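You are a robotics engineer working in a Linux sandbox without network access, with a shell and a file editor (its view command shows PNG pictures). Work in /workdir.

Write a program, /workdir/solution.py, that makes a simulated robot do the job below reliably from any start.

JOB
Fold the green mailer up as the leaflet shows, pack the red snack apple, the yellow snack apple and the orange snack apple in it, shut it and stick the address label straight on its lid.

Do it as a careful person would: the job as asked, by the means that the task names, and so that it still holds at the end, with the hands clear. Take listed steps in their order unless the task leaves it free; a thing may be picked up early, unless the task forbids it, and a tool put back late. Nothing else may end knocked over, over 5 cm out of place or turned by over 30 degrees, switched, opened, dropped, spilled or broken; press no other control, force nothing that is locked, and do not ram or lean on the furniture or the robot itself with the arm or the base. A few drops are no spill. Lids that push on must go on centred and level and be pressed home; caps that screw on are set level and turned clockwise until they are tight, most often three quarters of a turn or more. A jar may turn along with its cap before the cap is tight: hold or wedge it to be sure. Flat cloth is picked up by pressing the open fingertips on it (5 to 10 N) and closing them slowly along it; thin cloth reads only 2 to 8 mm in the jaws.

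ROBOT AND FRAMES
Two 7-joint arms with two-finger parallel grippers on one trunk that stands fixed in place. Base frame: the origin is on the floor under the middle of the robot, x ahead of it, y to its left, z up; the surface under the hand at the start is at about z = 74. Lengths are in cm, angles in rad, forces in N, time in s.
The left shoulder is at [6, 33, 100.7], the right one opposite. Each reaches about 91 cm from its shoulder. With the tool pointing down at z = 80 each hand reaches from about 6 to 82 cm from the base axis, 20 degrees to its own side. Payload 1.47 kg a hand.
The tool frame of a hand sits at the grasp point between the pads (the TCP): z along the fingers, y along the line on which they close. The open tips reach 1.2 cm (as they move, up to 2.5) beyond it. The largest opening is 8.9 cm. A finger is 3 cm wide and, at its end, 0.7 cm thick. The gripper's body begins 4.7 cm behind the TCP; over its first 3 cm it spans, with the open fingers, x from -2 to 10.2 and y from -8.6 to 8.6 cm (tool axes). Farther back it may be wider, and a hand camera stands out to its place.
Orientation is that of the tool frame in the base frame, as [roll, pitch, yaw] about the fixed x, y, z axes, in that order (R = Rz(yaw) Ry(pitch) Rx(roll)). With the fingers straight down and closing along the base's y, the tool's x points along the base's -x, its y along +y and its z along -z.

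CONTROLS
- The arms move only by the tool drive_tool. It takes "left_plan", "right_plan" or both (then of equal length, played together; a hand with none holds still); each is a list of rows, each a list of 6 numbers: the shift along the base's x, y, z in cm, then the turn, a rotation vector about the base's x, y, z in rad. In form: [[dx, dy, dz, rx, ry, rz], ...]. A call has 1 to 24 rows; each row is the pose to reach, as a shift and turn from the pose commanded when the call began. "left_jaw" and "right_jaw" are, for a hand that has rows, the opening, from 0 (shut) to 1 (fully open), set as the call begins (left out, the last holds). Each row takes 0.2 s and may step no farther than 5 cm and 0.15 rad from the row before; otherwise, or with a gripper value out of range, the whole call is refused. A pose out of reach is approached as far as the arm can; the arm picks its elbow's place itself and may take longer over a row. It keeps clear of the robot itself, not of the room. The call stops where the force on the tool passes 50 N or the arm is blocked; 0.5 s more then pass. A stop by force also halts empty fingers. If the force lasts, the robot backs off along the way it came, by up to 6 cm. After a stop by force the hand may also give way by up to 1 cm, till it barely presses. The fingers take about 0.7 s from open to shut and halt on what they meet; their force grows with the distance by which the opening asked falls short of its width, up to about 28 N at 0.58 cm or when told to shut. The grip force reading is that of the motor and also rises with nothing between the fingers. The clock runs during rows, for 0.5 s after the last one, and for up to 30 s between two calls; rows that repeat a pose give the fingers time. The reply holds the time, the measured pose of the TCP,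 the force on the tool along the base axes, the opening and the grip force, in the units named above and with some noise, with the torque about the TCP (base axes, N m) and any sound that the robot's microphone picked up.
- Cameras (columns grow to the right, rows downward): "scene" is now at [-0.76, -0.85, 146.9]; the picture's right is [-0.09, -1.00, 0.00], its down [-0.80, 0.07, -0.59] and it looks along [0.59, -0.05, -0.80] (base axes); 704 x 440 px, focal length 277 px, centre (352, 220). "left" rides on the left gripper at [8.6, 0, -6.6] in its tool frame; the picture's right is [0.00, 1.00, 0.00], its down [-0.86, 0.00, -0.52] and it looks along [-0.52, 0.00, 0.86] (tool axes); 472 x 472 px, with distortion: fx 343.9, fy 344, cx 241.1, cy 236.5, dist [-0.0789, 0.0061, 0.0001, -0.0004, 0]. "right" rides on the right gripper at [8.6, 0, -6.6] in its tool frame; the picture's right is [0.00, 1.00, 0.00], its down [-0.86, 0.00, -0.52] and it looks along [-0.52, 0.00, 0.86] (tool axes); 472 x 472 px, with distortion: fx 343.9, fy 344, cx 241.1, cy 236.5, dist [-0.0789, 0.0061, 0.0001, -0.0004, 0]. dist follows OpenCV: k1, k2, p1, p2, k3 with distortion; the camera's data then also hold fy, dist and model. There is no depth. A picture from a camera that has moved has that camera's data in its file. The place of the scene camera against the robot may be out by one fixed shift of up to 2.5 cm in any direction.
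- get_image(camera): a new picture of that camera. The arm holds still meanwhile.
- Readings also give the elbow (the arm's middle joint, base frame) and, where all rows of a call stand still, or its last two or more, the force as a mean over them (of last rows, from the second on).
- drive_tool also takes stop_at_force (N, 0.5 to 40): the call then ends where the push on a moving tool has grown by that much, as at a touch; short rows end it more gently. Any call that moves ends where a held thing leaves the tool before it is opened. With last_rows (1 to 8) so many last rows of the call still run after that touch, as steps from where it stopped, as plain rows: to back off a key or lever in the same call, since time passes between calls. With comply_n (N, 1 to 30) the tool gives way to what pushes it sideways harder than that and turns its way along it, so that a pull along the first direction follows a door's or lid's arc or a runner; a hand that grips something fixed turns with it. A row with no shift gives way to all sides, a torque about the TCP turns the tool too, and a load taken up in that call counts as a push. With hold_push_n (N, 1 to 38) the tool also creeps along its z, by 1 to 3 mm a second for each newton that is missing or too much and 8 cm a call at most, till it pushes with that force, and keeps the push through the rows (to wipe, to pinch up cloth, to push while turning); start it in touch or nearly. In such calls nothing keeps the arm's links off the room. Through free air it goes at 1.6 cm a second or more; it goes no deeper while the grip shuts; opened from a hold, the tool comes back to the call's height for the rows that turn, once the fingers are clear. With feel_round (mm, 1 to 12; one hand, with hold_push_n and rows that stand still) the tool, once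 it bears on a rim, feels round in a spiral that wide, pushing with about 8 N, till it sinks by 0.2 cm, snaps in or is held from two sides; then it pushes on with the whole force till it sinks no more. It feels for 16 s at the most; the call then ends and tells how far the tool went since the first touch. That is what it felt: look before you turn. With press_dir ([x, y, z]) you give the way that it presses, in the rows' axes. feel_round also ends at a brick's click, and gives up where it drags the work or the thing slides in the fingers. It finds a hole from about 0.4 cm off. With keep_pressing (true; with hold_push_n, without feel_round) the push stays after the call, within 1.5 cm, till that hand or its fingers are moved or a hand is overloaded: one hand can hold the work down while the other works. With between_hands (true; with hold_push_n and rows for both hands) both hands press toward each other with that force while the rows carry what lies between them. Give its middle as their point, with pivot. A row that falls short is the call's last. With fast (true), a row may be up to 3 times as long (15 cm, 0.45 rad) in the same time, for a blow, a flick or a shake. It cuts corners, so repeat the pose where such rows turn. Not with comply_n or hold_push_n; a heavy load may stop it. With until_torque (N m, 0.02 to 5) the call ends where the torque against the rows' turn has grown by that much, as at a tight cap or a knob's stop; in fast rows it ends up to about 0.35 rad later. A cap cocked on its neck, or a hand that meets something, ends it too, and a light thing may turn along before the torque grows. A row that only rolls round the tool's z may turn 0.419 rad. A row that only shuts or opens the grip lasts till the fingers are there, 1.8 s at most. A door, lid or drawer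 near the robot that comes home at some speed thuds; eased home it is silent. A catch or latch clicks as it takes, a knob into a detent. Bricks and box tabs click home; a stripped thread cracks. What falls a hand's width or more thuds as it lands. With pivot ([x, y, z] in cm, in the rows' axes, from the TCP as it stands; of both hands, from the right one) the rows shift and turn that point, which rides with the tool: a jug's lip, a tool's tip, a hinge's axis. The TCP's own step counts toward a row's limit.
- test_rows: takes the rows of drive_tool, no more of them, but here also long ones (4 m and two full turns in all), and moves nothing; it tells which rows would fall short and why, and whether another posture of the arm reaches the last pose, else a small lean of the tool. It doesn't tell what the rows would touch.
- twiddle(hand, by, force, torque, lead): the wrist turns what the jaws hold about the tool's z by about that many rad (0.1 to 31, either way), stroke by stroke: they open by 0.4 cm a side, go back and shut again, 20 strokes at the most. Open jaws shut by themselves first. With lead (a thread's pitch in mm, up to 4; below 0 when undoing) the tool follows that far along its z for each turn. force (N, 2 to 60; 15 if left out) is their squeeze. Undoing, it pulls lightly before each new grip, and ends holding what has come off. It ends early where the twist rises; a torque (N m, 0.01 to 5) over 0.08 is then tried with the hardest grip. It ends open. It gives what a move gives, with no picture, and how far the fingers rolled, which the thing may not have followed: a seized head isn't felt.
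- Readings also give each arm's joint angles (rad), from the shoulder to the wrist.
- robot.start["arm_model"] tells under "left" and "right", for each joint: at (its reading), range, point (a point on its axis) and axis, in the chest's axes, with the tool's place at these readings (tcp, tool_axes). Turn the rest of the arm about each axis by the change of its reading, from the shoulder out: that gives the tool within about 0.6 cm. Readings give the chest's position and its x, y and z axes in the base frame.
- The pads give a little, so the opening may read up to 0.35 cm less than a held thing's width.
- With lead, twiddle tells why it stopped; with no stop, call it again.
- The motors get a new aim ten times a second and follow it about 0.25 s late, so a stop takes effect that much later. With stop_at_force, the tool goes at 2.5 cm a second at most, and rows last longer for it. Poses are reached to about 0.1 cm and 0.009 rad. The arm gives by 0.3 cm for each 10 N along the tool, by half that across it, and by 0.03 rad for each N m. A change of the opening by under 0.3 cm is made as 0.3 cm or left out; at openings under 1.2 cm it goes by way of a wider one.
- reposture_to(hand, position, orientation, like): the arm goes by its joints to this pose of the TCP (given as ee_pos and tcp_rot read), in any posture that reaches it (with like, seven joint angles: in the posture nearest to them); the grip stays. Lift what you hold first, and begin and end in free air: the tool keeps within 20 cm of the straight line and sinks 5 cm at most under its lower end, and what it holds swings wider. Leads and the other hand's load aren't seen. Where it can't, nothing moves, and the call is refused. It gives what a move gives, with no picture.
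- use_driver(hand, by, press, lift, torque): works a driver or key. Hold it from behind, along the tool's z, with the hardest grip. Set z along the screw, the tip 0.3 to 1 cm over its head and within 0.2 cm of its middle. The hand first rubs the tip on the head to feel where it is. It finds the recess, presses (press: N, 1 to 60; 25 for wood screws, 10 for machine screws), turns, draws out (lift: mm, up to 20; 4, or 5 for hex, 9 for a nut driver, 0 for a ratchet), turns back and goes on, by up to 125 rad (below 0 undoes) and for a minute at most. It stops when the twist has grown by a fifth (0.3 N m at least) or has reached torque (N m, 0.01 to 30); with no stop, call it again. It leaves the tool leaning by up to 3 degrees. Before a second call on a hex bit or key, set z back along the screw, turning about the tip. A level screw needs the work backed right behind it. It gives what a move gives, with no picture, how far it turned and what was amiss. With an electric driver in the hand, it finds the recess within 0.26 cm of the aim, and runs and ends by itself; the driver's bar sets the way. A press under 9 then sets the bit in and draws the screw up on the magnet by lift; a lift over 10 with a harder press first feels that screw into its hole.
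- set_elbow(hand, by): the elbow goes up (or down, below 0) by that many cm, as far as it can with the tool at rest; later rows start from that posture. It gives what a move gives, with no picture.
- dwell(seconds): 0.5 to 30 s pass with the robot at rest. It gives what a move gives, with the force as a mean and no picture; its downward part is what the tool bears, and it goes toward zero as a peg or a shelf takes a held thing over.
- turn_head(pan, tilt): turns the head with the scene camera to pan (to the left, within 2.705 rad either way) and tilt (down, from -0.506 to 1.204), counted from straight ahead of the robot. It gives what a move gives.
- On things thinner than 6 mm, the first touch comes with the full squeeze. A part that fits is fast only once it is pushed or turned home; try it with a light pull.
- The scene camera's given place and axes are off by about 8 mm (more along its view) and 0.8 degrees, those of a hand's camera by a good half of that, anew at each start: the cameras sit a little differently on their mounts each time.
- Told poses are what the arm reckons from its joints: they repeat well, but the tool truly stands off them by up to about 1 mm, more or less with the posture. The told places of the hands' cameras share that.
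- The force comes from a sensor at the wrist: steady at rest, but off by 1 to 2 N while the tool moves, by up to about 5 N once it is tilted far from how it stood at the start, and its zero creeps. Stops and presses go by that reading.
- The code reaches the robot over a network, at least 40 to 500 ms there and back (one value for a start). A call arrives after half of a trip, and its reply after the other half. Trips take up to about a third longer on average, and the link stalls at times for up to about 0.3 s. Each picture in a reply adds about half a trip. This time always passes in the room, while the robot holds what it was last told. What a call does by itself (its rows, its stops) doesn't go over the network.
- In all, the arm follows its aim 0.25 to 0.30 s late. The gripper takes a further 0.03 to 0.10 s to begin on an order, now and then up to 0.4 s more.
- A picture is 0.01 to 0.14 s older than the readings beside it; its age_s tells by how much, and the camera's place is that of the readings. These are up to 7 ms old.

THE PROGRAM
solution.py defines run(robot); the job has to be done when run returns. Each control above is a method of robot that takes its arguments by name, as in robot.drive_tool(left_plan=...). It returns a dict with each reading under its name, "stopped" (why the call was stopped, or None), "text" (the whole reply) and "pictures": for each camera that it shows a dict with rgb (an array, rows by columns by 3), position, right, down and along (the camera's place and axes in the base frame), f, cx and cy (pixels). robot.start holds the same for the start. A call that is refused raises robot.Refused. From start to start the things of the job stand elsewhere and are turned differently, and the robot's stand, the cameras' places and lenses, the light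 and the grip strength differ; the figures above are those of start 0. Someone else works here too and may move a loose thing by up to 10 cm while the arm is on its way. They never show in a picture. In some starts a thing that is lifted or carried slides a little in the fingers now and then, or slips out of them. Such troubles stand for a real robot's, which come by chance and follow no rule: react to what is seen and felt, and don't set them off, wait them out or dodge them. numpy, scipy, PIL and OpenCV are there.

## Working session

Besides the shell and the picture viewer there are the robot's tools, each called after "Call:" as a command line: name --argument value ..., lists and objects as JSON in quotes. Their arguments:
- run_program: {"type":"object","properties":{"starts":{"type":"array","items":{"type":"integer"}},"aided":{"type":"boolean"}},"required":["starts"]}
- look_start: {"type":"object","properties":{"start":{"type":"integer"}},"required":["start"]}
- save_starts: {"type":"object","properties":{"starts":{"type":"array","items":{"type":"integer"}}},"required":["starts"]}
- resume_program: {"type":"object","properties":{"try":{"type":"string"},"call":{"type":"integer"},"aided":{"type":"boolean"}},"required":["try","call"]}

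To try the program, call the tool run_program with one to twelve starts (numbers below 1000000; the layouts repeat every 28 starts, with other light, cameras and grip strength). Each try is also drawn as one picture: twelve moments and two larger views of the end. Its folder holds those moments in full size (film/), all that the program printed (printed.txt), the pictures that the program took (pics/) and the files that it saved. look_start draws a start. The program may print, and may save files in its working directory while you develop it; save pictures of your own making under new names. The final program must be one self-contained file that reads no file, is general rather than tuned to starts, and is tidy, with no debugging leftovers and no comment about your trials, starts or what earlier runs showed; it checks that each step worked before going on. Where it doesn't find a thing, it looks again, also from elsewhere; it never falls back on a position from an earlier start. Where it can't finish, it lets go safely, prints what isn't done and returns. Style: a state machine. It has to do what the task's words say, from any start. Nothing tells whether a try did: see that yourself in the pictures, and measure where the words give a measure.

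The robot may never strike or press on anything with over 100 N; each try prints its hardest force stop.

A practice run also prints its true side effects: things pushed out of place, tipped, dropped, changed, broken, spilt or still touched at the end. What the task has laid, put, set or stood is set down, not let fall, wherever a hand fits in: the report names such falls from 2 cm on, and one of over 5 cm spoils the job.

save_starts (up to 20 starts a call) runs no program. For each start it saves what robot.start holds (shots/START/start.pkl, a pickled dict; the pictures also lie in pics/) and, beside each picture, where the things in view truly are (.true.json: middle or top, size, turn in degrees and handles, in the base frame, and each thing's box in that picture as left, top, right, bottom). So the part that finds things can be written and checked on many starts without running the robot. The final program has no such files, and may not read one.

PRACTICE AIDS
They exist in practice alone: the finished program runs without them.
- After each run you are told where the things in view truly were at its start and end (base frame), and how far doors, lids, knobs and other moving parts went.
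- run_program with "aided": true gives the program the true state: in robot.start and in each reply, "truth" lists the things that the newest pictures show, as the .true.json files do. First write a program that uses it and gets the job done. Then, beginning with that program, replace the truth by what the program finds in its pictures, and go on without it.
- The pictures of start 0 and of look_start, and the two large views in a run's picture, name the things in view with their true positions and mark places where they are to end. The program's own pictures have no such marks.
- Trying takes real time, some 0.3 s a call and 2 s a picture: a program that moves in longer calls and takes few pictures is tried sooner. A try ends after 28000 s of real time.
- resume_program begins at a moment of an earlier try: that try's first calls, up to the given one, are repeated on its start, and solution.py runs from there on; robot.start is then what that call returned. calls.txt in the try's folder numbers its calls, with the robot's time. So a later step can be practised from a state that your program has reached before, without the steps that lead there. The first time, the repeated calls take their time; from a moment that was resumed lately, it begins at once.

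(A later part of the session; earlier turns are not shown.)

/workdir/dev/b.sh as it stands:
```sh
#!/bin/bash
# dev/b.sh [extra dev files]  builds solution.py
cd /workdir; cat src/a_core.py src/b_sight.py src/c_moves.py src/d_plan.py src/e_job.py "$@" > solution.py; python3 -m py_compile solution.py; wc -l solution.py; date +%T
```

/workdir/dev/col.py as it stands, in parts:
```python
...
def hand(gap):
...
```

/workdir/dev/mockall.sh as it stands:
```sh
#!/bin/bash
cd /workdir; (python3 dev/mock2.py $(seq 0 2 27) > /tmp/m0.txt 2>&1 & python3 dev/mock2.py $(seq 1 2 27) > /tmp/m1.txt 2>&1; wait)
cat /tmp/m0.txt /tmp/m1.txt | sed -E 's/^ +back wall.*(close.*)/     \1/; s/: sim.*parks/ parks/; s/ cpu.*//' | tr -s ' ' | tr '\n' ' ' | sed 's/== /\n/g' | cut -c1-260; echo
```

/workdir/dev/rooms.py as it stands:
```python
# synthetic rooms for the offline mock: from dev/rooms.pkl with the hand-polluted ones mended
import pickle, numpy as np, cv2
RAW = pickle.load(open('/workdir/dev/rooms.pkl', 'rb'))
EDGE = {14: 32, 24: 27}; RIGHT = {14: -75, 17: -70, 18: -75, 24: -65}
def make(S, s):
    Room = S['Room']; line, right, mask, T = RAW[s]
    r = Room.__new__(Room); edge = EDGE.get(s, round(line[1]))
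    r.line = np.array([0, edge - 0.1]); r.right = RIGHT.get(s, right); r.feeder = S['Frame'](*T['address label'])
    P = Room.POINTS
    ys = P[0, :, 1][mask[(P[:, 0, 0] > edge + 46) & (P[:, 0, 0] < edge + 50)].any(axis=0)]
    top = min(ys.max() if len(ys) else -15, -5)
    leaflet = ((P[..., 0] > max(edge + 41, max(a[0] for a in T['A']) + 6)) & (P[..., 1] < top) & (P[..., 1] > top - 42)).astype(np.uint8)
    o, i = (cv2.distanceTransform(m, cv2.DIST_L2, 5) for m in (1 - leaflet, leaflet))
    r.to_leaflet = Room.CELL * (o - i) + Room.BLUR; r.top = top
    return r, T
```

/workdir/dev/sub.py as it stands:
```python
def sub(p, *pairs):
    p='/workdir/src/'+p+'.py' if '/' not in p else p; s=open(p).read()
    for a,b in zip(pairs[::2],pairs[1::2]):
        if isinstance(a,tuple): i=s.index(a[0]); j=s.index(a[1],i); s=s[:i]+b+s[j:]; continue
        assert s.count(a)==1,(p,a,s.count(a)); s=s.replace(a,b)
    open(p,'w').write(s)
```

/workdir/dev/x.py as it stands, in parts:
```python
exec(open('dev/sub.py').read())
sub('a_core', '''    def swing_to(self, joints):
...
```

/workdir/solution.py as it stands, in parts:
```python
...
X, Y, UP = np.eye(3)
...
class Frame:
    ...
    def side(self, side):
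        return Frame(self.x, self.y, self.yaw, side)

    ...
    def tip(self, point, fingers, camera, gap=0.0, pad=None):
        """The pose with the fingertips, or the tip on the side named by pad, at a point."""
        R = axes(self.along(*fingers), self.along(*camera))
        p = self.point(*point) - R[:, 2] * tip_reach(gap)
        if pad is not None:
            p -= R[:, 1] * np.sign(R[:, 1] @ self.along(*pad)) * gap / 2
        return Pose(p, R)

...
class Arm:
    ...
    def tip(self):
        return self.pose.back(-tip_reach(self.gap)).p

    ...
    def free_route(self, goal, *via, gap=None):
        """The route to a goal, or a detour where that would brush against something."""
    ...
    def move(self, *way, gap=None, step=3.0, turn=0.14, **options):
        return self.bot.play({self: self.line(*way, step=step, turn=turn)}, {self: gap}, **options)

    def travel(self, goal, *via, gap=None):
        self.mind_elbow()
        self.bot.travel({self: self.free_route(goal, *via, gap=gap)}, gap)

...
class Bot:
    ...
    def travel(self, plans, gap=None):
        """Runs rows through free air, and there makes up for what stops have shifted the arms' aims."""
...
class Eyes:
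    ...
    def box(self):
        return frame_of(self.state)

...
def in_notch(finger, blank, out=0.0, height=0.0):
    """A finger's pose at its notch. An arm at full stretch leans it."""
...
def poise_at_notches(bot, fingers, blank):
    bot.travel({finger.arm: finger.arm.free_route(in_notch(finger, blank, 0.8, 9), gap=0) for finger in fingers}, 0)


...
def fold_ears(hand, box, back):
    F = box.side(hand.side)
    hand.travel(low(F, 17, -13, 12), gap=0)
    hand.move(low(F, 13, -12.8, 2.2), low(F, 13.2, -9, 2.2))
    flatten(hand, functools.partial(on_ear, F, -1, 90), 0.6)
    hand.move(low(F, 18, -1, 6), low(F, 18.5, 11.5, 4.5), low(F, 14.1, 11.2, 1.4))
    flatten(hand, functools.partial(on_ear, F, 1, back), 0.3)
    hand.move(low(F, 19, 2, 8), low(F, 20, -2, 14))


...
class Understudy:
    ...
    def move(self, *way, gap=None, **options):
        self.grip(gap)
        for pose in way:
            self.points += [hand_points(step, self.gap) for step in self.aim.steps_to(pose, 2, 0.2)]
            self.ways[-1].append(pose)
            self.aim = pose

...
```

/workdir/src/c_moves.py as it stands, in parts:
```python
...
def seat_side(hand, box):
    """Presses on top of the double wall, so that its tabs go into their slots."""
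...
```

```bash
cd /workdir && python3 - <<'EOF'
import glob,re
rows=[]
for f in sorted(glob.glob('runs/0[456]*_start*/log.txt')):
    L=open(f).read().split('\n')
    for i,l in enumerate(L):
        m=re.search(r'latch/seat_side.*?([LR]) \[ *([-\d.]+) +([-\d.]+) +([-\d.]+) *\] F\[([^]]*)\]',l)
        if m and float(m[4])<7.6:
            s=m[1]
            prev=re.search(r'latch/seat_side.*?([LR]) \[ *([-\d.]+) +([-\d.]+) +([-\d.]+) *\]',L[i-1])
            before=next((x for x in L[i::-1] if x.startswith('SEE')),'')
            after=next((x for x in L[i:] if x.startswith('SEE')),'')
            last=[x for x in L if x.startswith('SEE') and re.search(s+r'top=\d+/\d+',x)]
            tb=re.search(s+r'top=\d+/(\d+)',before); ta=re.search(s+r'top=\d+/(\d+)',after)
            err=re.search(r'err \[([^]]*)\]',before)
            if ta and last:
                rows.append((int(ta[1]),f[5:-8],s,tb and tb[1],re.search(s+r'top=\d+/(\d+)',last[-1])[1],prev and prev[2],m[2],m[4],m[5],'STOP' in l, err and err[1]))
for r in sorted(rows): print(*r)
EOF
```

```text
81 051_start32 L 80 82 -9.33 -9.14 7.03 -1 -1 10 False -0.04 -0.09  0.2 
81 051_start46 L 80 82 -9.3 -9.08 7.05  1 -1  9 False -0.12 -0.19  0.2 
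81 053_start38 R 80 81 9.38 9.24 6.96 -1 -3  9 False 0.16 0.04 0.2 
82 049_start0 R 79 83 9.34 9.35 7.24  0 -1  2 True  0.02 -0.02  0.2 
82 051_start41 R 80 82 9.45 9.17 7.01  0 -2 10 False  0.04 -0.01  0.2 
84 049_start10 L 80 84 -9.4 -9.29 7.17 -3 -2 14 False 0.   0.03 0.2 
84 051_start44 R 80 84 9.27 9.27 7.23  0 -1  3 True -0.06 -0.04  0.2 
84 053_start28 R 80 84 9.38 9.23 7. -1 -2 11 False  0.11 -0.06  0.1 
85 049_start0 L 80 85 -9.4 -9.35 7.16 -3 -3 13 False -0.04  0.07  0.2 
85 051_start39 L 81 85 -9.3 -9.19 7.05 -3 -1 12 False -0.04 -0.03  0.2 
85 053_start40 L 80 85 -9.4 -9.26 7.1 -2 -3 13 False 0.06 0.02 0.2 
85 053_start42 L 80 85 -9.41 -9.32 7.09 -3 -3 12 False -0.19 -0.11  0.1 
86 049_start12 L 80 86 -9.38 -9.4 7.21 0 1 2 True 0.07 0.08 0.2 
86 049_start7 L 80 86 -9.33 -9.2 7.1 -3 -3 13 False 0.19 0.   0.2 
86 050_start2 L 80 86 -9.34 -9.26 7.11 -2 -3 12 False  0.07 -0.08  0.2 
86 050_start8 L 80 86 -9.43 -9.29 7.08 -1 -5 12 False -0.07  0.09  0.1 
86 051_start41 L 80 86 -9.38 -9.31 7.18 0 0 2 True 0.16 0.06 0.2 
86 051_start54 L 80 86 -9.33 -9.32 7.17 -1  0  3 True -0.   -0.04  0.2 
86 051_start54 R 80 86 9.31 9.2 7.17 1 0 3 True -0.01 -0.07  0.1 
86 053_start38 L 80 86 -9.41 -9.41 7.16 0 0 2 True 0.2 0.1 0.2
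86 053_start47 L 80 86 -9.3 -9.25 7.23  0 -1  3 True  0.08 -0.17  0.2 
86 060_start79 L 79 86 -9.41 -9.39 7.21 0 0 2 True  0.22 -0.11  0.2 
86 060_start79 R 80 86 9.53 9.2 6.97 -1 -4 12 False 0.16 0.06 0.2 
86 060_start80 L 80 86 -9.35 -9.25 7.11 -3 -4 12 False 0.03 0.01 0.2 
87 050_start14 L 80 95 -9.42 -9.29 7.07 -2 -3 13 False -0.04  0.08  0.2 
87 050_start16 L 80 87 -9.46 -9.34 7.19  0 -1  2 True -0.1  -0.02  0.2 
87 050_start16 R 80 87 9.37 9.3 7.18  0 -1  1 True -0.2  -0.05  0.2 
87 050_start2 R 80 87 9.41 9.35 7.21 0 0 1 True -0.17  0.    0.2 
87 050_start24 R 80 87 9.35 9.29 7.19  1 -2  4 True  0.05 -0.06  0.1 
87 050_start6 R 80 87 9.33 9.33 7.07 1 0 2 True -0.21  0.18  0.1 
87 051_start44 L 80 87 -9.38 -9.21 7.07 -1 -3 12 False 0.04 0.03 0.2 
87 051_start50 L 80 87 -9.4 -9.26 7.13 -3 -4 12 False -0.01 -0.    0.1 
87 051_start50 R 80 87 9.55 9.44 7.24 0 0 0 True -0.14  0.03  0.2 
87 051_start53 L 80 87 -9.44 -9.36 7.09 -3 -3 12 False  0.06 -0.06  0.2 
87 053_start28 L 80 87 -9.47 -9.37 7.22 0 0 2 True 0.1  0.06 0.2 
87 053_start31 L 80 87 -9.34 -9.21 7.09 -3 -4 13 False  0.09 -0.03  0.2 
87 053_start40 R 79 87 9.3 9.24 7.2  0 -1  3 True -0.04  0.06  0.2 
87 060_start102 L 80 87 -9.45 -9.34 7.22  0 -1  2 True 0.06 0.02 0.2 
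87 060_start64 R 80 87 9.56 9.42 7.2 0 0 1 True -0.05 -0.15  0.2 
87 060_start70 L 80 87 -9.36 -9.35 7.22 0 1 2 True  0.1  -0.07  0.2 
88 049_start8 L 80 88 -9.39 -9.27 7.05 -1 -6 13 False 0.03 0.06 0.1 
88 050_start14 R 80 88 9.41 9.31 7.21 0 0 0 True -0.11  0.08  0.2 
88 050_start6 L 80 88 -9.4 -9.37 7.17 -1  0  2 True 0.07 0.03 0.1 
88 051_start33 R 80 88 9.5 9.42 7.2 1 0 2 True  0.04 -0.05  0.2 
88 051_start39 R 80 88 9.37 9.36 7.17 1 0 2 True -0.07 -0.06  0.2 
88 051_start45 L 80 88 -9.42 -9.29 7.22 0 0 1 True 0.13 0.04 0.2 
88 051_start48 L 80 88 -9.45 -9.4 7.2 0 0 0 True 0.09 0.03 0.2 
88 051_start48 R 80 88 9.35 9.39 7.17 1 0 2 True -0.04 -0.    0.1 
88 053_start51 R 80 88 9.51 9.42 7.19 1 0 2 True  0.09 -0.07  0.2 
88 053_start55 L 80 88 -9.44 -9.39 7.22 0 0 2 True -0.01 -0.15  0.2 
88 053_start55 R 80 88 9.37 9.29 7.22  0 -1  1 True -0.16 -0.    0.2 
88 060_start57 L 80 88 -9.51 -9.35 7.08 -2 -4 13 False -0.06  0.12  0.2 
88 060_start57 R 80 88 9.42 9.35 7.18 1 1 1 True -0.11  0.07  0.2 
88 060_start62 L 80 88 -9.49 -9.37 7.17 -1  0  1 True 0.05 0.01 0.1 
88 060_start62 R 80 88 9.35 9.31 7.13 1 0 2 True -0.19  0.05  0.2 
88 060_start64 L 80 88 -9.41 -9.27 7.07 -1 -4 12 False  0.03 -0.1   0.2 
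88 060_start70 R 80 88 9.43 9.31 7.18  1 -1  3 True  0.05 -0.08  0.2 
88 060_start71 R 80 88 9.53 9.43 7.18 1 1 0 True -0.07  0.01  0.2 
88 060_start80 R 80 88 9.35 9.29 7.19 0 0 3 True -0.11 -0.    0.2 
89 049_start1 L 79 88 -9.4 -9.31 7.26 -1  0  1 True  0.19 -0.05  0.2 
89 049_start8 R 80 89 9.41 9.38 7.18 1 0 0 True -0.11 -0.02  0.1 
89 050_start24 L 80 89 -9.4 -9.28 7.17 0 0 3 True  0.03 -0.06  0.2 
89 050_start9 L 80 89 -9.3 -9.28 7.17  0 -1  2 True 0.07 0.08 0.2 
89 051_start32 R 80 89 9.4 9.26 7.21 0 0 0 True -0.07  0.06  0.2 
89 051_start33 L 80 88 -9.41 -9.32 7.2 -1  0  1 True  0.2  -0.01  0.2 
89 051_start46 R 80 89 9.38 9.3 7.17  1 -1  4 True  0.02 -0.06  0.2 
89 051_start49 L 80 88 -9.34 -9.28 7.19 0 0 2 True -0.08 -0.05  0.2 
89 053_start29 L 80 89 -9.37 -9.32 7.17 -1  0  3 True -0.01  0.12  0.2 
89 053_start31 R 80 89 9.4 9.38 7.13 1 0 2 True  0.01 -0.09  0.2 
89 053_start42 R 80 89 9.42 9.3 7.19 1 0 0 True -0.34 -0.21  0.2 
89 053_start51 L 80 89 -9.39 -9.34 7.21 -1  0  1 True  0.05 -0.14  0.2 
89 060_start102 R 80 89 9.49 9.42 7.19  0 -1  2 True 0.04 0.08 0.1 
89 060_start58 L 80 89 -9.38 -9.27 7.17 0 0 3 True  0.02 -0.06  0.2 
89 060_start58 R 80 89 9.38 9.35 7.19 -1 -2  3 True -0.05 -0.08  0.2 
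89 060_start63 L 80 88 -9.4 -9.23 7.06 -2 -3 13 False  0.   -0.06  0.2 
89 060_start63 R 80 89 9.45 9.42 7.17 1 0 2 True -0.12  0.    0.2 
89 060_start75 R 80 89 9.33 9.33 7.23 0 0 2 True -0.14 -0.05  0.2 
90 050_start9 R 80 90 9.38 9.38 7.19  0 -1  3 True 0.13 0.07 0.1 
90 053_start47 R 80 90 9.4 9.33 7.17  1 -1  3 True -0.05 -0.1   0.2 
90 060_start71 L 80 90 -9.45 -9.35 7.2  0 -1  3 True -0.08 -0.03  0.1 
90 060_start75 L 80 90 -9.43 -9.3 7.18 0 0 3 True -0.09 -0.03  0.2 
91 049_start1 R 80 91 9.47 9.34 7.14  0 -1  3 True  0.06 -0.01  0.2 
91 050_start8 R 80 90 9.48 9.35 7.17 1 0 0 True -0.15 -0.04  0.1 
91 051_start45 R 80 91 9.4 9.28 7.15  1 -1  4 True 0.15 0.01 0.2 
91 051_start49 R 80 90 9.42 9.33 7.18 0 0 0 True -0.04 -0.    0.2 
91 051_start53 R 80 90 9.34 9.38 7.18 1 0 1 True -0.16 -0.07  0.2 
91 053_start29 R 80 90 9.45 9.39 7.18 0 0 0 True -0.14  0.01  0.1 
```

```bash
cd /workdir; sed -n 20,110p runs/069_start234/calls.txt | awk '{printf "%s:%s:%s ", $1,$2,substr($4,1,5)}'; echo; ls runs/069_start234/pics/*.png | sed -n 10,60p | xargs -n1 basename | tr '\n' ' '; echo; OMP_NUM_THREADS=1 python3 dev/mock2.py 10 | tail; cat dev/plan1.py | head -40
```

```text
20:73.2:get_i 21:77.2:drive 22:77.3:get_i 23:78.4:drive 24:81.4:drive 25:83.1:drive 26:84.7:drive 27:86.8:drive 28:88.1:drive 29:90.5:drive 30:91.5:drive 31:92.7:drive 32:93.7:drive 33:96.1:drive 34:96.2:get_i 35:97.5:drive 36:100.5:drive 37:102.2:drive 38:103.8:drive 39:106.1:drive 40:107.3:drive 41:109.7:drive 42:110.8:drive 43:112.2:drive 44:113.2:drive 45:116.2:drive 46:120.7:drive 47:120.7:get_i 48:120.9:get_i 49:121.1:get_i 50:122.4:drive 51:124.0:drive 52:125.8:drive 53:130.7:drive 54:132.1:drive 55:133.3:drive 56:133.4:get_i 57:133.6:get_i 58:133.7:get_i 59:138.9:drive 60:141.2:drive 61:144.2:drive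 62:144.2:get_i 63:144.4:get_i 64:144.6:get_i 65:146.1:drive 66:147.7:drive 67:149.5:drive 68:151.5:drive 69:152.7:drive 70:154.6:drive 71:154.7:get_i 72:154.9:get_i 73:155.1:get_i 74:159.0:drive 75:161.5:drive 76:161.6:get_i 77:165.1:drive 78:165.2:get_i 79:165.4:get_i 80:168.5:drive 81:168.6:get_i 82:169.6:get_i 83:172.6:drive 84:172.6:get_i 85:172.8:get_i 86:173.0:get_i 87:174.5:drive 88:176.9:drive 89:178.7:drive 90:184.1:drive 91:184.9:drive 92:186.2:drive 93:188.2:drive 94:188.3:get_i 95:188.5:get_i 96:188.6:get_i 97:188.9:get_i 98:192.8:drive 99:195.7:drive 100:196.8:dwell 101:196.8:get_i 102:197.0:get_i 103:198.9:drive 104:200.9:drive 105:202.5:drive 106:204.4:drive 107:206.0:drive 108:206.8:drive 109:208.4:drive 110:209.4:drive 
021_right.png 023_scene.png 024_scene.png 025_scene.png 027_right.png 043_right.png 059_scene.png 060_left.png 061_right.png 069_scene.png 070_left.png 071_right.png 076_scene.png 077_left.png 078_right.png 086_scene.png 087_left.png 088_right.png 091_scene.png 093_scene.png 094_right.png 096_scene.png 097_scene.png 099_scene.png 100_left.png 101_right.png 110_scene.png 111_left.png 112_right.png 113_scene.png 117_scene.png 118_left.png 137_scene.png 138_left.png 139_scene.png 143_scene.png 144_left.png 151_scene.png 152_left.png 159_scene.png 160_left.png 176_scene.png 177_left.png 178_scene.png 180_scene.png 181_left.png 186_scene.png 187_right.png 200_scene.png 201_right.png 202_scene.png 
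== 10: sim 983s calls 396 pics 147 parks 2 cpu 52s 
     back wallr(45,0) front walll(45,0) Rears(48,-2) Lears(48,-10) Lflap(45,-18) Llatch(48,-10) Rflap(48,0) Rlatch(48,0) pack(48,0) close(48,-8,-100)
     stick/lay_label/dab: hands 3.69
     stick/lay_label: hands 3.60
# plan1.py snapfile n : planner on perturbed rooms
import sys, pickle, base64, zlib, time
SRC=sys.argv[3] if len(sys.argv)>3 else 'src'
exec(''.join(open(f'{SRC}/{n}.py').read() for n in ('a_core', 'b_sight', 'c_moves', 'd_plan', 'e_job')))
S=pickle.loads(zlib.decompress(base64.b64decode(open(sys.argv[1]).read())))
st=pickle.load(open('shots/18/start.pkl','rb')); st['arm_model']=S['model']
class R: start=st; Refused=KeyError
bot=Bot(R,None); rng=np.random.default_rng(1)
for i in range(int(sys.argv[2])):
    r=Room.__new__(Room); vars(r).update(S['room']); k=(i>0)
    d=rng.normal(size=5)*vec(.5,.5,1.5,.3,.7)*k
    r.feeder=Frame(*(np.array(S['feeder'])+d[:3])); r.line=r.line+vec(0,d[3]); r.right+=d[4]; sh=Room.POINTS.shape[:2]
    m=np.unpackbits(S['leaflet'])[:sh[0]*sh[1]].reshape(sh); r.to_leaflet=Room.CELL*(cv2.distanceTransform(1-m,cv2.DIST_L2,5)-cv2.distanceTransform(m,cv2.DIST_L2,5))+Room.BLUR
    t=time.time()
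    try:
        p=Plan(bot,r); b=p.stations['left ears']
        reh=Rehearsal(holding(ear_work,54,False),bot.left,bot.right,{**BACK_UP,**FRONT_UP,**ears_in(1)})
        print(d.round(1),f'room {r.clearance(reh.footprint(b)):.2f}',' '.join(f"({b.x:.0f},{b.y:.0f},{b.yaw})" for b in p.stations.values()),f'{time.time()-t:.0f}s')
    except Trouble as e: print(d.round(1),e)
```

```bash
cd /workdir && grep -n -v "drive_tool$\|get_image$" runs/069_start250/calls.txt | cut -c1-160 | head; sed -n 130,200p runs/069_start250/calls.txt | awk '{printf "%s:%s:%s ", $1,$2,substr($4,1,5)}'; echo; ls runs/069_start250/pics/*.png | sed -n 40,75p | xargs -n1 basename | tr '\n' ' '; grep -h "passed its limit" runs/0[56]*_start*/log.txt | grep -v "^ *TROUBLE" | sed -E 's/ J\[[^]]*\] E\[[^]]*\]//g; s/  +/ /g' | cut -c1-170 | head -30
```

```text
1:1 3.5 s reposture_to
2:2 7.4 s reposture_to
47:47 118.0 s reposture_to
298:298 533.5 s set_elbow
299:299 536.2 s reposture_to
356:356 625.7 s reposture_to
374:374 660.6 s dwell
413:413 732.2 s reposture_to
430:430 757.4 s dwell
508:508 891.4 s dwell
130:242.8:get_i 131:246.2:drive 132:248.1:drive 133:251.5:drive 134:252.7:drive 135:254.3:drive 136:257.0:drive 137:260.4:drive 138:261.6:drive 139:263.3:drive 140:265.2:drive 141:268.5:drive 142:268.6:get_i 143:268.7:get_i 144:269.3:get_i 145:271.0:drive 146:272.3:drive 147:273.9:drive 148:277.3:drive 149:282.4:drive 150:282.5:get_i 151:282.6:get_i 152:284.4:drive 153:285.9:drive 154:286.7:drive 155:289.5:drive 156:289.6:get_i 157:289.8:get_i 158:293.2:drive 159:295.0:drive 160:298.4:drive 161:299.7:drive 162:301.3:drive 163:304.1:drive 164:305.3:drive 165:307.0:drive 166:308.6:drive 167:309.8:drive 168:311.5:drive 169:316.8:drive 170:320.9:drive 171:321.0:get_i 172:324.2:drive 173:324.3:get_i 174:324.4:get_i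 175:328.0:drive 176:328.1:get_i 177:332.0:drive 178:332.1:get_i 179:332.3:get_i 180:334.9:drive 181:336.3:drive 182:337.1:drive 183:340.0:drive 184:340.1:get_i 185:340.2:get_i 186:343.6:drive 187:345.5:drive 188:348.9:drive 189:350.1:drive 190:351.8:drive 191:354.4:drive 192:357.8:drive 193:358.9:drive 194:360.5:drive 195:362.3:drive 196:365.6:drive 197:365.6:get_i 198:365.8:get_i 199:366.4:get_i 200:367.3:drive 
151_right.png 164_scene.png 165_right.png 166_scene.png 172_scene.png 173_right.png 178_scene.png 179_left.png 194_scene.png 196_scene.png 197_left.png 199_scene.png 201_scene.png 202_right.png 207_scene.png 208_left.png 221_scene.png 222_left.png 223_scene.png 226_scene.png 227_left.png 233_scene.png 234_left.png 248_scene.png 249_left.png 250_scene.png 253_scene.png 254_left.png 259_scene.png 260_left.png 282_scene.png 283_left.png 291_scene.png 292_left.png 293_scene.png 300_scene.png  150 304s front_wall/fold_front_wall L [ -1.79 -10.66 5.48] F[ 1 0 -1] g0.0 STOP stopped in row 10 (right hand): the force on the tool passed its limit at 50 N (the readi
 106 227s front_wall/fold_front_wall L [ -1.81 -11.28 5.01] F[ 0 -1 0] g0.0 STOP stopped in row 9 (right hand): the force on the tool passed its limit at 50 N (the readin
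 120 245s front_wall/fold_front_wall L [-1.83 -1.68 4.11] F[0 0 4] g0.0 STOP stopped in row 7 (right hand): the force on the tool passed its limit at 50 N (the reading
 158 286s lookout/travel/travel L [-19.25 -3.34 20.86] F[ 0 -3 5] g0.88 STOP stopped in row 11 (left hand): the force on the tool passed its limit at 50 N (the reading
 138 286s slide/steer_blank L [-13.28 11.8 0.11] F[0 0 3] g0.0 R [12.37 14.14 -0.01] F[1 1 0] g0.0 STOP stopped in row 5 (right hand): the force on the tool passed its li
 161 331s slide/steer_blank L [-10.79 10.56 0.26] F[-1 -1 2] g0.0 R [14.48 12.2 0.01] F[0 0 0] g0.0 STOP stopped in row 7 (right hand): the force on the tool passed its l
 183 373s slide/steer_blank L [-10.59 13.86 0.16] F[ 0 -2 4] g0.0 R [14.91 16.82 0. ] F[0 1 1] g0.0 STOP stopped in row 7 (right hand): the force on the tool passed its l
 161 353s slide/steer_blank L [-10.92 10.18 0.22] F[-1 -1 3] g0.0 R [14.51 12.77 0. ] F[0 0 1] g0.0 STOP stopped in row 7 (right hand): the force on the tool passed its l
 183 391s slide/steer_blank L [-13.43 12.45 -0.04] F[-2 -2 4] g0.0 R [12.1 14.11 0.01] F[-1 1 1] g0.0 STOP stopped in row 4 (right hand): the force on the tool passed its
 206 428s slide/steer_blank L [-13.79 12.28 -0.05] F[-2 -2 3] g0.0 R [11.79 14.86 0.01] F[-1 0 2] g0.0 STOP stopped in row 5 (right hand): the force on the tool passed it
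 228 465s slide/steer_blank L [-14.83 11.37 -0.05] F[-2 -2 4] g0.0 R [10.38 16.73 -0.01] F[ 0 -1 2] g0.0 STOP stopped in row 6 (right hand): the force on the tool passed 
 164 353s slide/steer_blank L [-10.91 10.48 0.26] F[-1 0 3] g0.0 R [14.62 12.32 0.01] F[0 0 0] g0.0 STOP stopped in row 1 (right hand): the force on the tool passed its l
 161 353s slide/steer_blank L [-11.61 7.35 0.22] F[ 0 -1 3] g0.0 R [12.49 15.29 0.04] F[0 0 0] g0.0 STOP stopped in row 11 (right hand): the force on the tool passed its 
 183 389s slide/steer_blank L [-14.11 12.2 -0.05] F[-2 -1 3] g0.0 R [11.48 15.1 -0.02] F[ 0 -1 2] g0.0 STOP stopped in row 4 (right hand): the force on the tool passed it
 98 208s front_wall/fold_front_wall L [-1.87 -2.01 4.57] F[ 0 -1 3] g0.0 STOP stopped in row 5 (right hand): the force on the tool passed its limit at 50 N (the reading
 198 450s slide/steer_blank L [-13.41 9.45 0.33] F[ 0 -2 2] g0.0 R [11.82 14.1 0.01] F[0 0 1] g0.0 STOP stopped in row 5 (right hand): the force on the tool passed its li
 222 493s slide/steer_blank L [-8.72 12.45 0.21] F[ 1 -1 2] g0.0 R [16.52 14.34 0.01] F[0 1 1] g0.0 STOP stopped in row 8 (right hand): the force on the tool passed its l
 244 531s slide/steer_blank L [-15.48 9.95 -0.03] F[-2 -2 4] g0.0 R [ 9.73 15.38 -0.01] F[ 0 -2 2] g0.0 STOP stopped in row 7 (right hand): the force on the tool passed i
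 102 231s front_wall/fold_front_wall L [-1.81 -1.96 4.41] F[-1 -1 3] g0.0 STOP stopped in row 6 (right hand): the force on the tool passed its limit at 50 N (the reading
```

```bash
cd /workdir && python3 - <<'EOF'
exec(open('dev/sub.py').read())
sub('c_moves', '''    F = box.side(hand.side)
    hand.travel(F.tip((9.4, -1, 11), -UP, -Y), gap=0)
    hand.move(F.tip((9.4, -1, 8), -UP, -Y))
    hand.move(F.tip((9.4, -1, 6.4), -UP, -Y), step=0.2, stop_at_force=14)
    hand.move(F.tip((9.4, -1, 10), -UP, -Y), F.tip((16, -2, 16), -UP, -Y))''',
'''    F = box.side(hand.side)
    hand.travel(F.tip((9.65, -1, 11), -UP, -Y), gap=0)
    hand.move(F.tip((9.65, -1, 8), -UP, -Y))
    hand.move(F.tip((9.65, -1, 6.4), -UP, -Y), step=0.2, stop_at_force=14)
    hand.move(F.tip((9.65, -1, 10), -UP, -Y), F.tip((16, -2, 16), -UP, -Y))''')
sub('c_moves', 'finger.arm.free_route(in_notch(finger, blank, 0.8, 9), gap=0)', 'finger.arm.free_route(in_notch(finger, blank, 0.8, 8), gap=0)')
EOF
dev/b.sh; diff solution.py solution_ctx16a.py.bak; cp /tmp/m0.txt /tmp/m0_old.txt; cp /tmp/m1.txt /tmp/m1_old.txt; OMP_NUM_THREADS=1 timeout 570 dev/mockall.sh > /tmp/all.txt; cut -c1-200 /tmp/all.txt | sed -E 's/stick\/lay_label(\/dab)?: hands [0-9.]+//g'
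```

```text
2421 solution.py
04:47:44
939c939
<     bot.travel({finger.arm: finger.arm.free_route(in_notch(finger, blank, 0.8, 8), gap=0) for finger in fingers}, 0)
---
>     bot.travel({finger.arm: finger.arm.free_route(in_notch(finger, blank, 0.8, 9), gap=0) for finger in fingers}, 0)
1180,1183c1180,1183
<     hand.travel(F.tip((9.65, -1, 11), -UP, -Y), gap=0)
<     hand.move(F.tip((9.65, -1, 8), -UP, -Y))
<     hand.move(F.tip((9.65, -1, 6.4), -UP, -Y), step=0.2, stop_at_force=14)
<     hand.move(F.tip((9.65, -1, 10), -UP, -Y), F.tip((16, -2, 16), -UP, -Y))
---
>     hand.travel(F.tip((9.4, -1, 11), -UP, -Y), gap=0)
>     hand.move(F.tip((9.4, -1, 8), -UP, -Y))
>     hand.move(F.tip((9.4, -1, 6.4), -UP, -Y), step=0.2, stop_at_force=14)
>     hand.move(F.tip((9.4, -1, 10), -UP, -Y), F.tip((16, -2, 16), -UP, -Y))

0 parks 3  close(48,-8,-100)     
2 parks 2  close(48,-8,-100)     
4 parks 1  close(48,-8,-100)     
6 parks 2  close(48,-8,-100)     
8 parks 3  close(48,-2,-100)     
10 parks 2  close(48,-8,-100)     
12 parks 2  close(48,-8,-100)     
14 parks 1  close(45,-18,-100)     
16 parks 2  close(45,-18,-100)     
18 parks 3  close(48,-12,-100)      stick/lay_label: l room 0.50 
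20 parks 3  close(48,-8,-100)     
22 parks 3  close(48,-8,-100)     
24 parks 2  close(45,-18,-100)     
26 parks 2  close(48,-8,-100)     
1 parks 1  close(48,-8,-100)     
3 parks 1  close(48,-8,-100)     
5 parks 3  close(48,-8,-100)     
7 parks 2  close(48,-8,-100)     
9 parks 3  close(49,-8,-100)     
11 parks 1  close(48,-8,-100)     
13 parks 2  close(48,-8,-100)     
15 parks 2  close(49,-8,-100)     
17 parks 1  close(48,-8,-100)     
19 parks 2  close(48,-8,-100)     
21 parks 3  close(48,-8,-100)     
23 parks 2  close(48,-8,-100)     
25 parks 2  close(48,-8,-100)     
27 parks 3  close(48,-8,-100)     
```

```bash
cd /workdir && rm -rf src_ctx16b; cp -r src src_ctx16b; cp solution.py solution_ctx16b.py.bak; grep -c "dev logger\|DEV_TRIES" solution.py
```

```text
0
```

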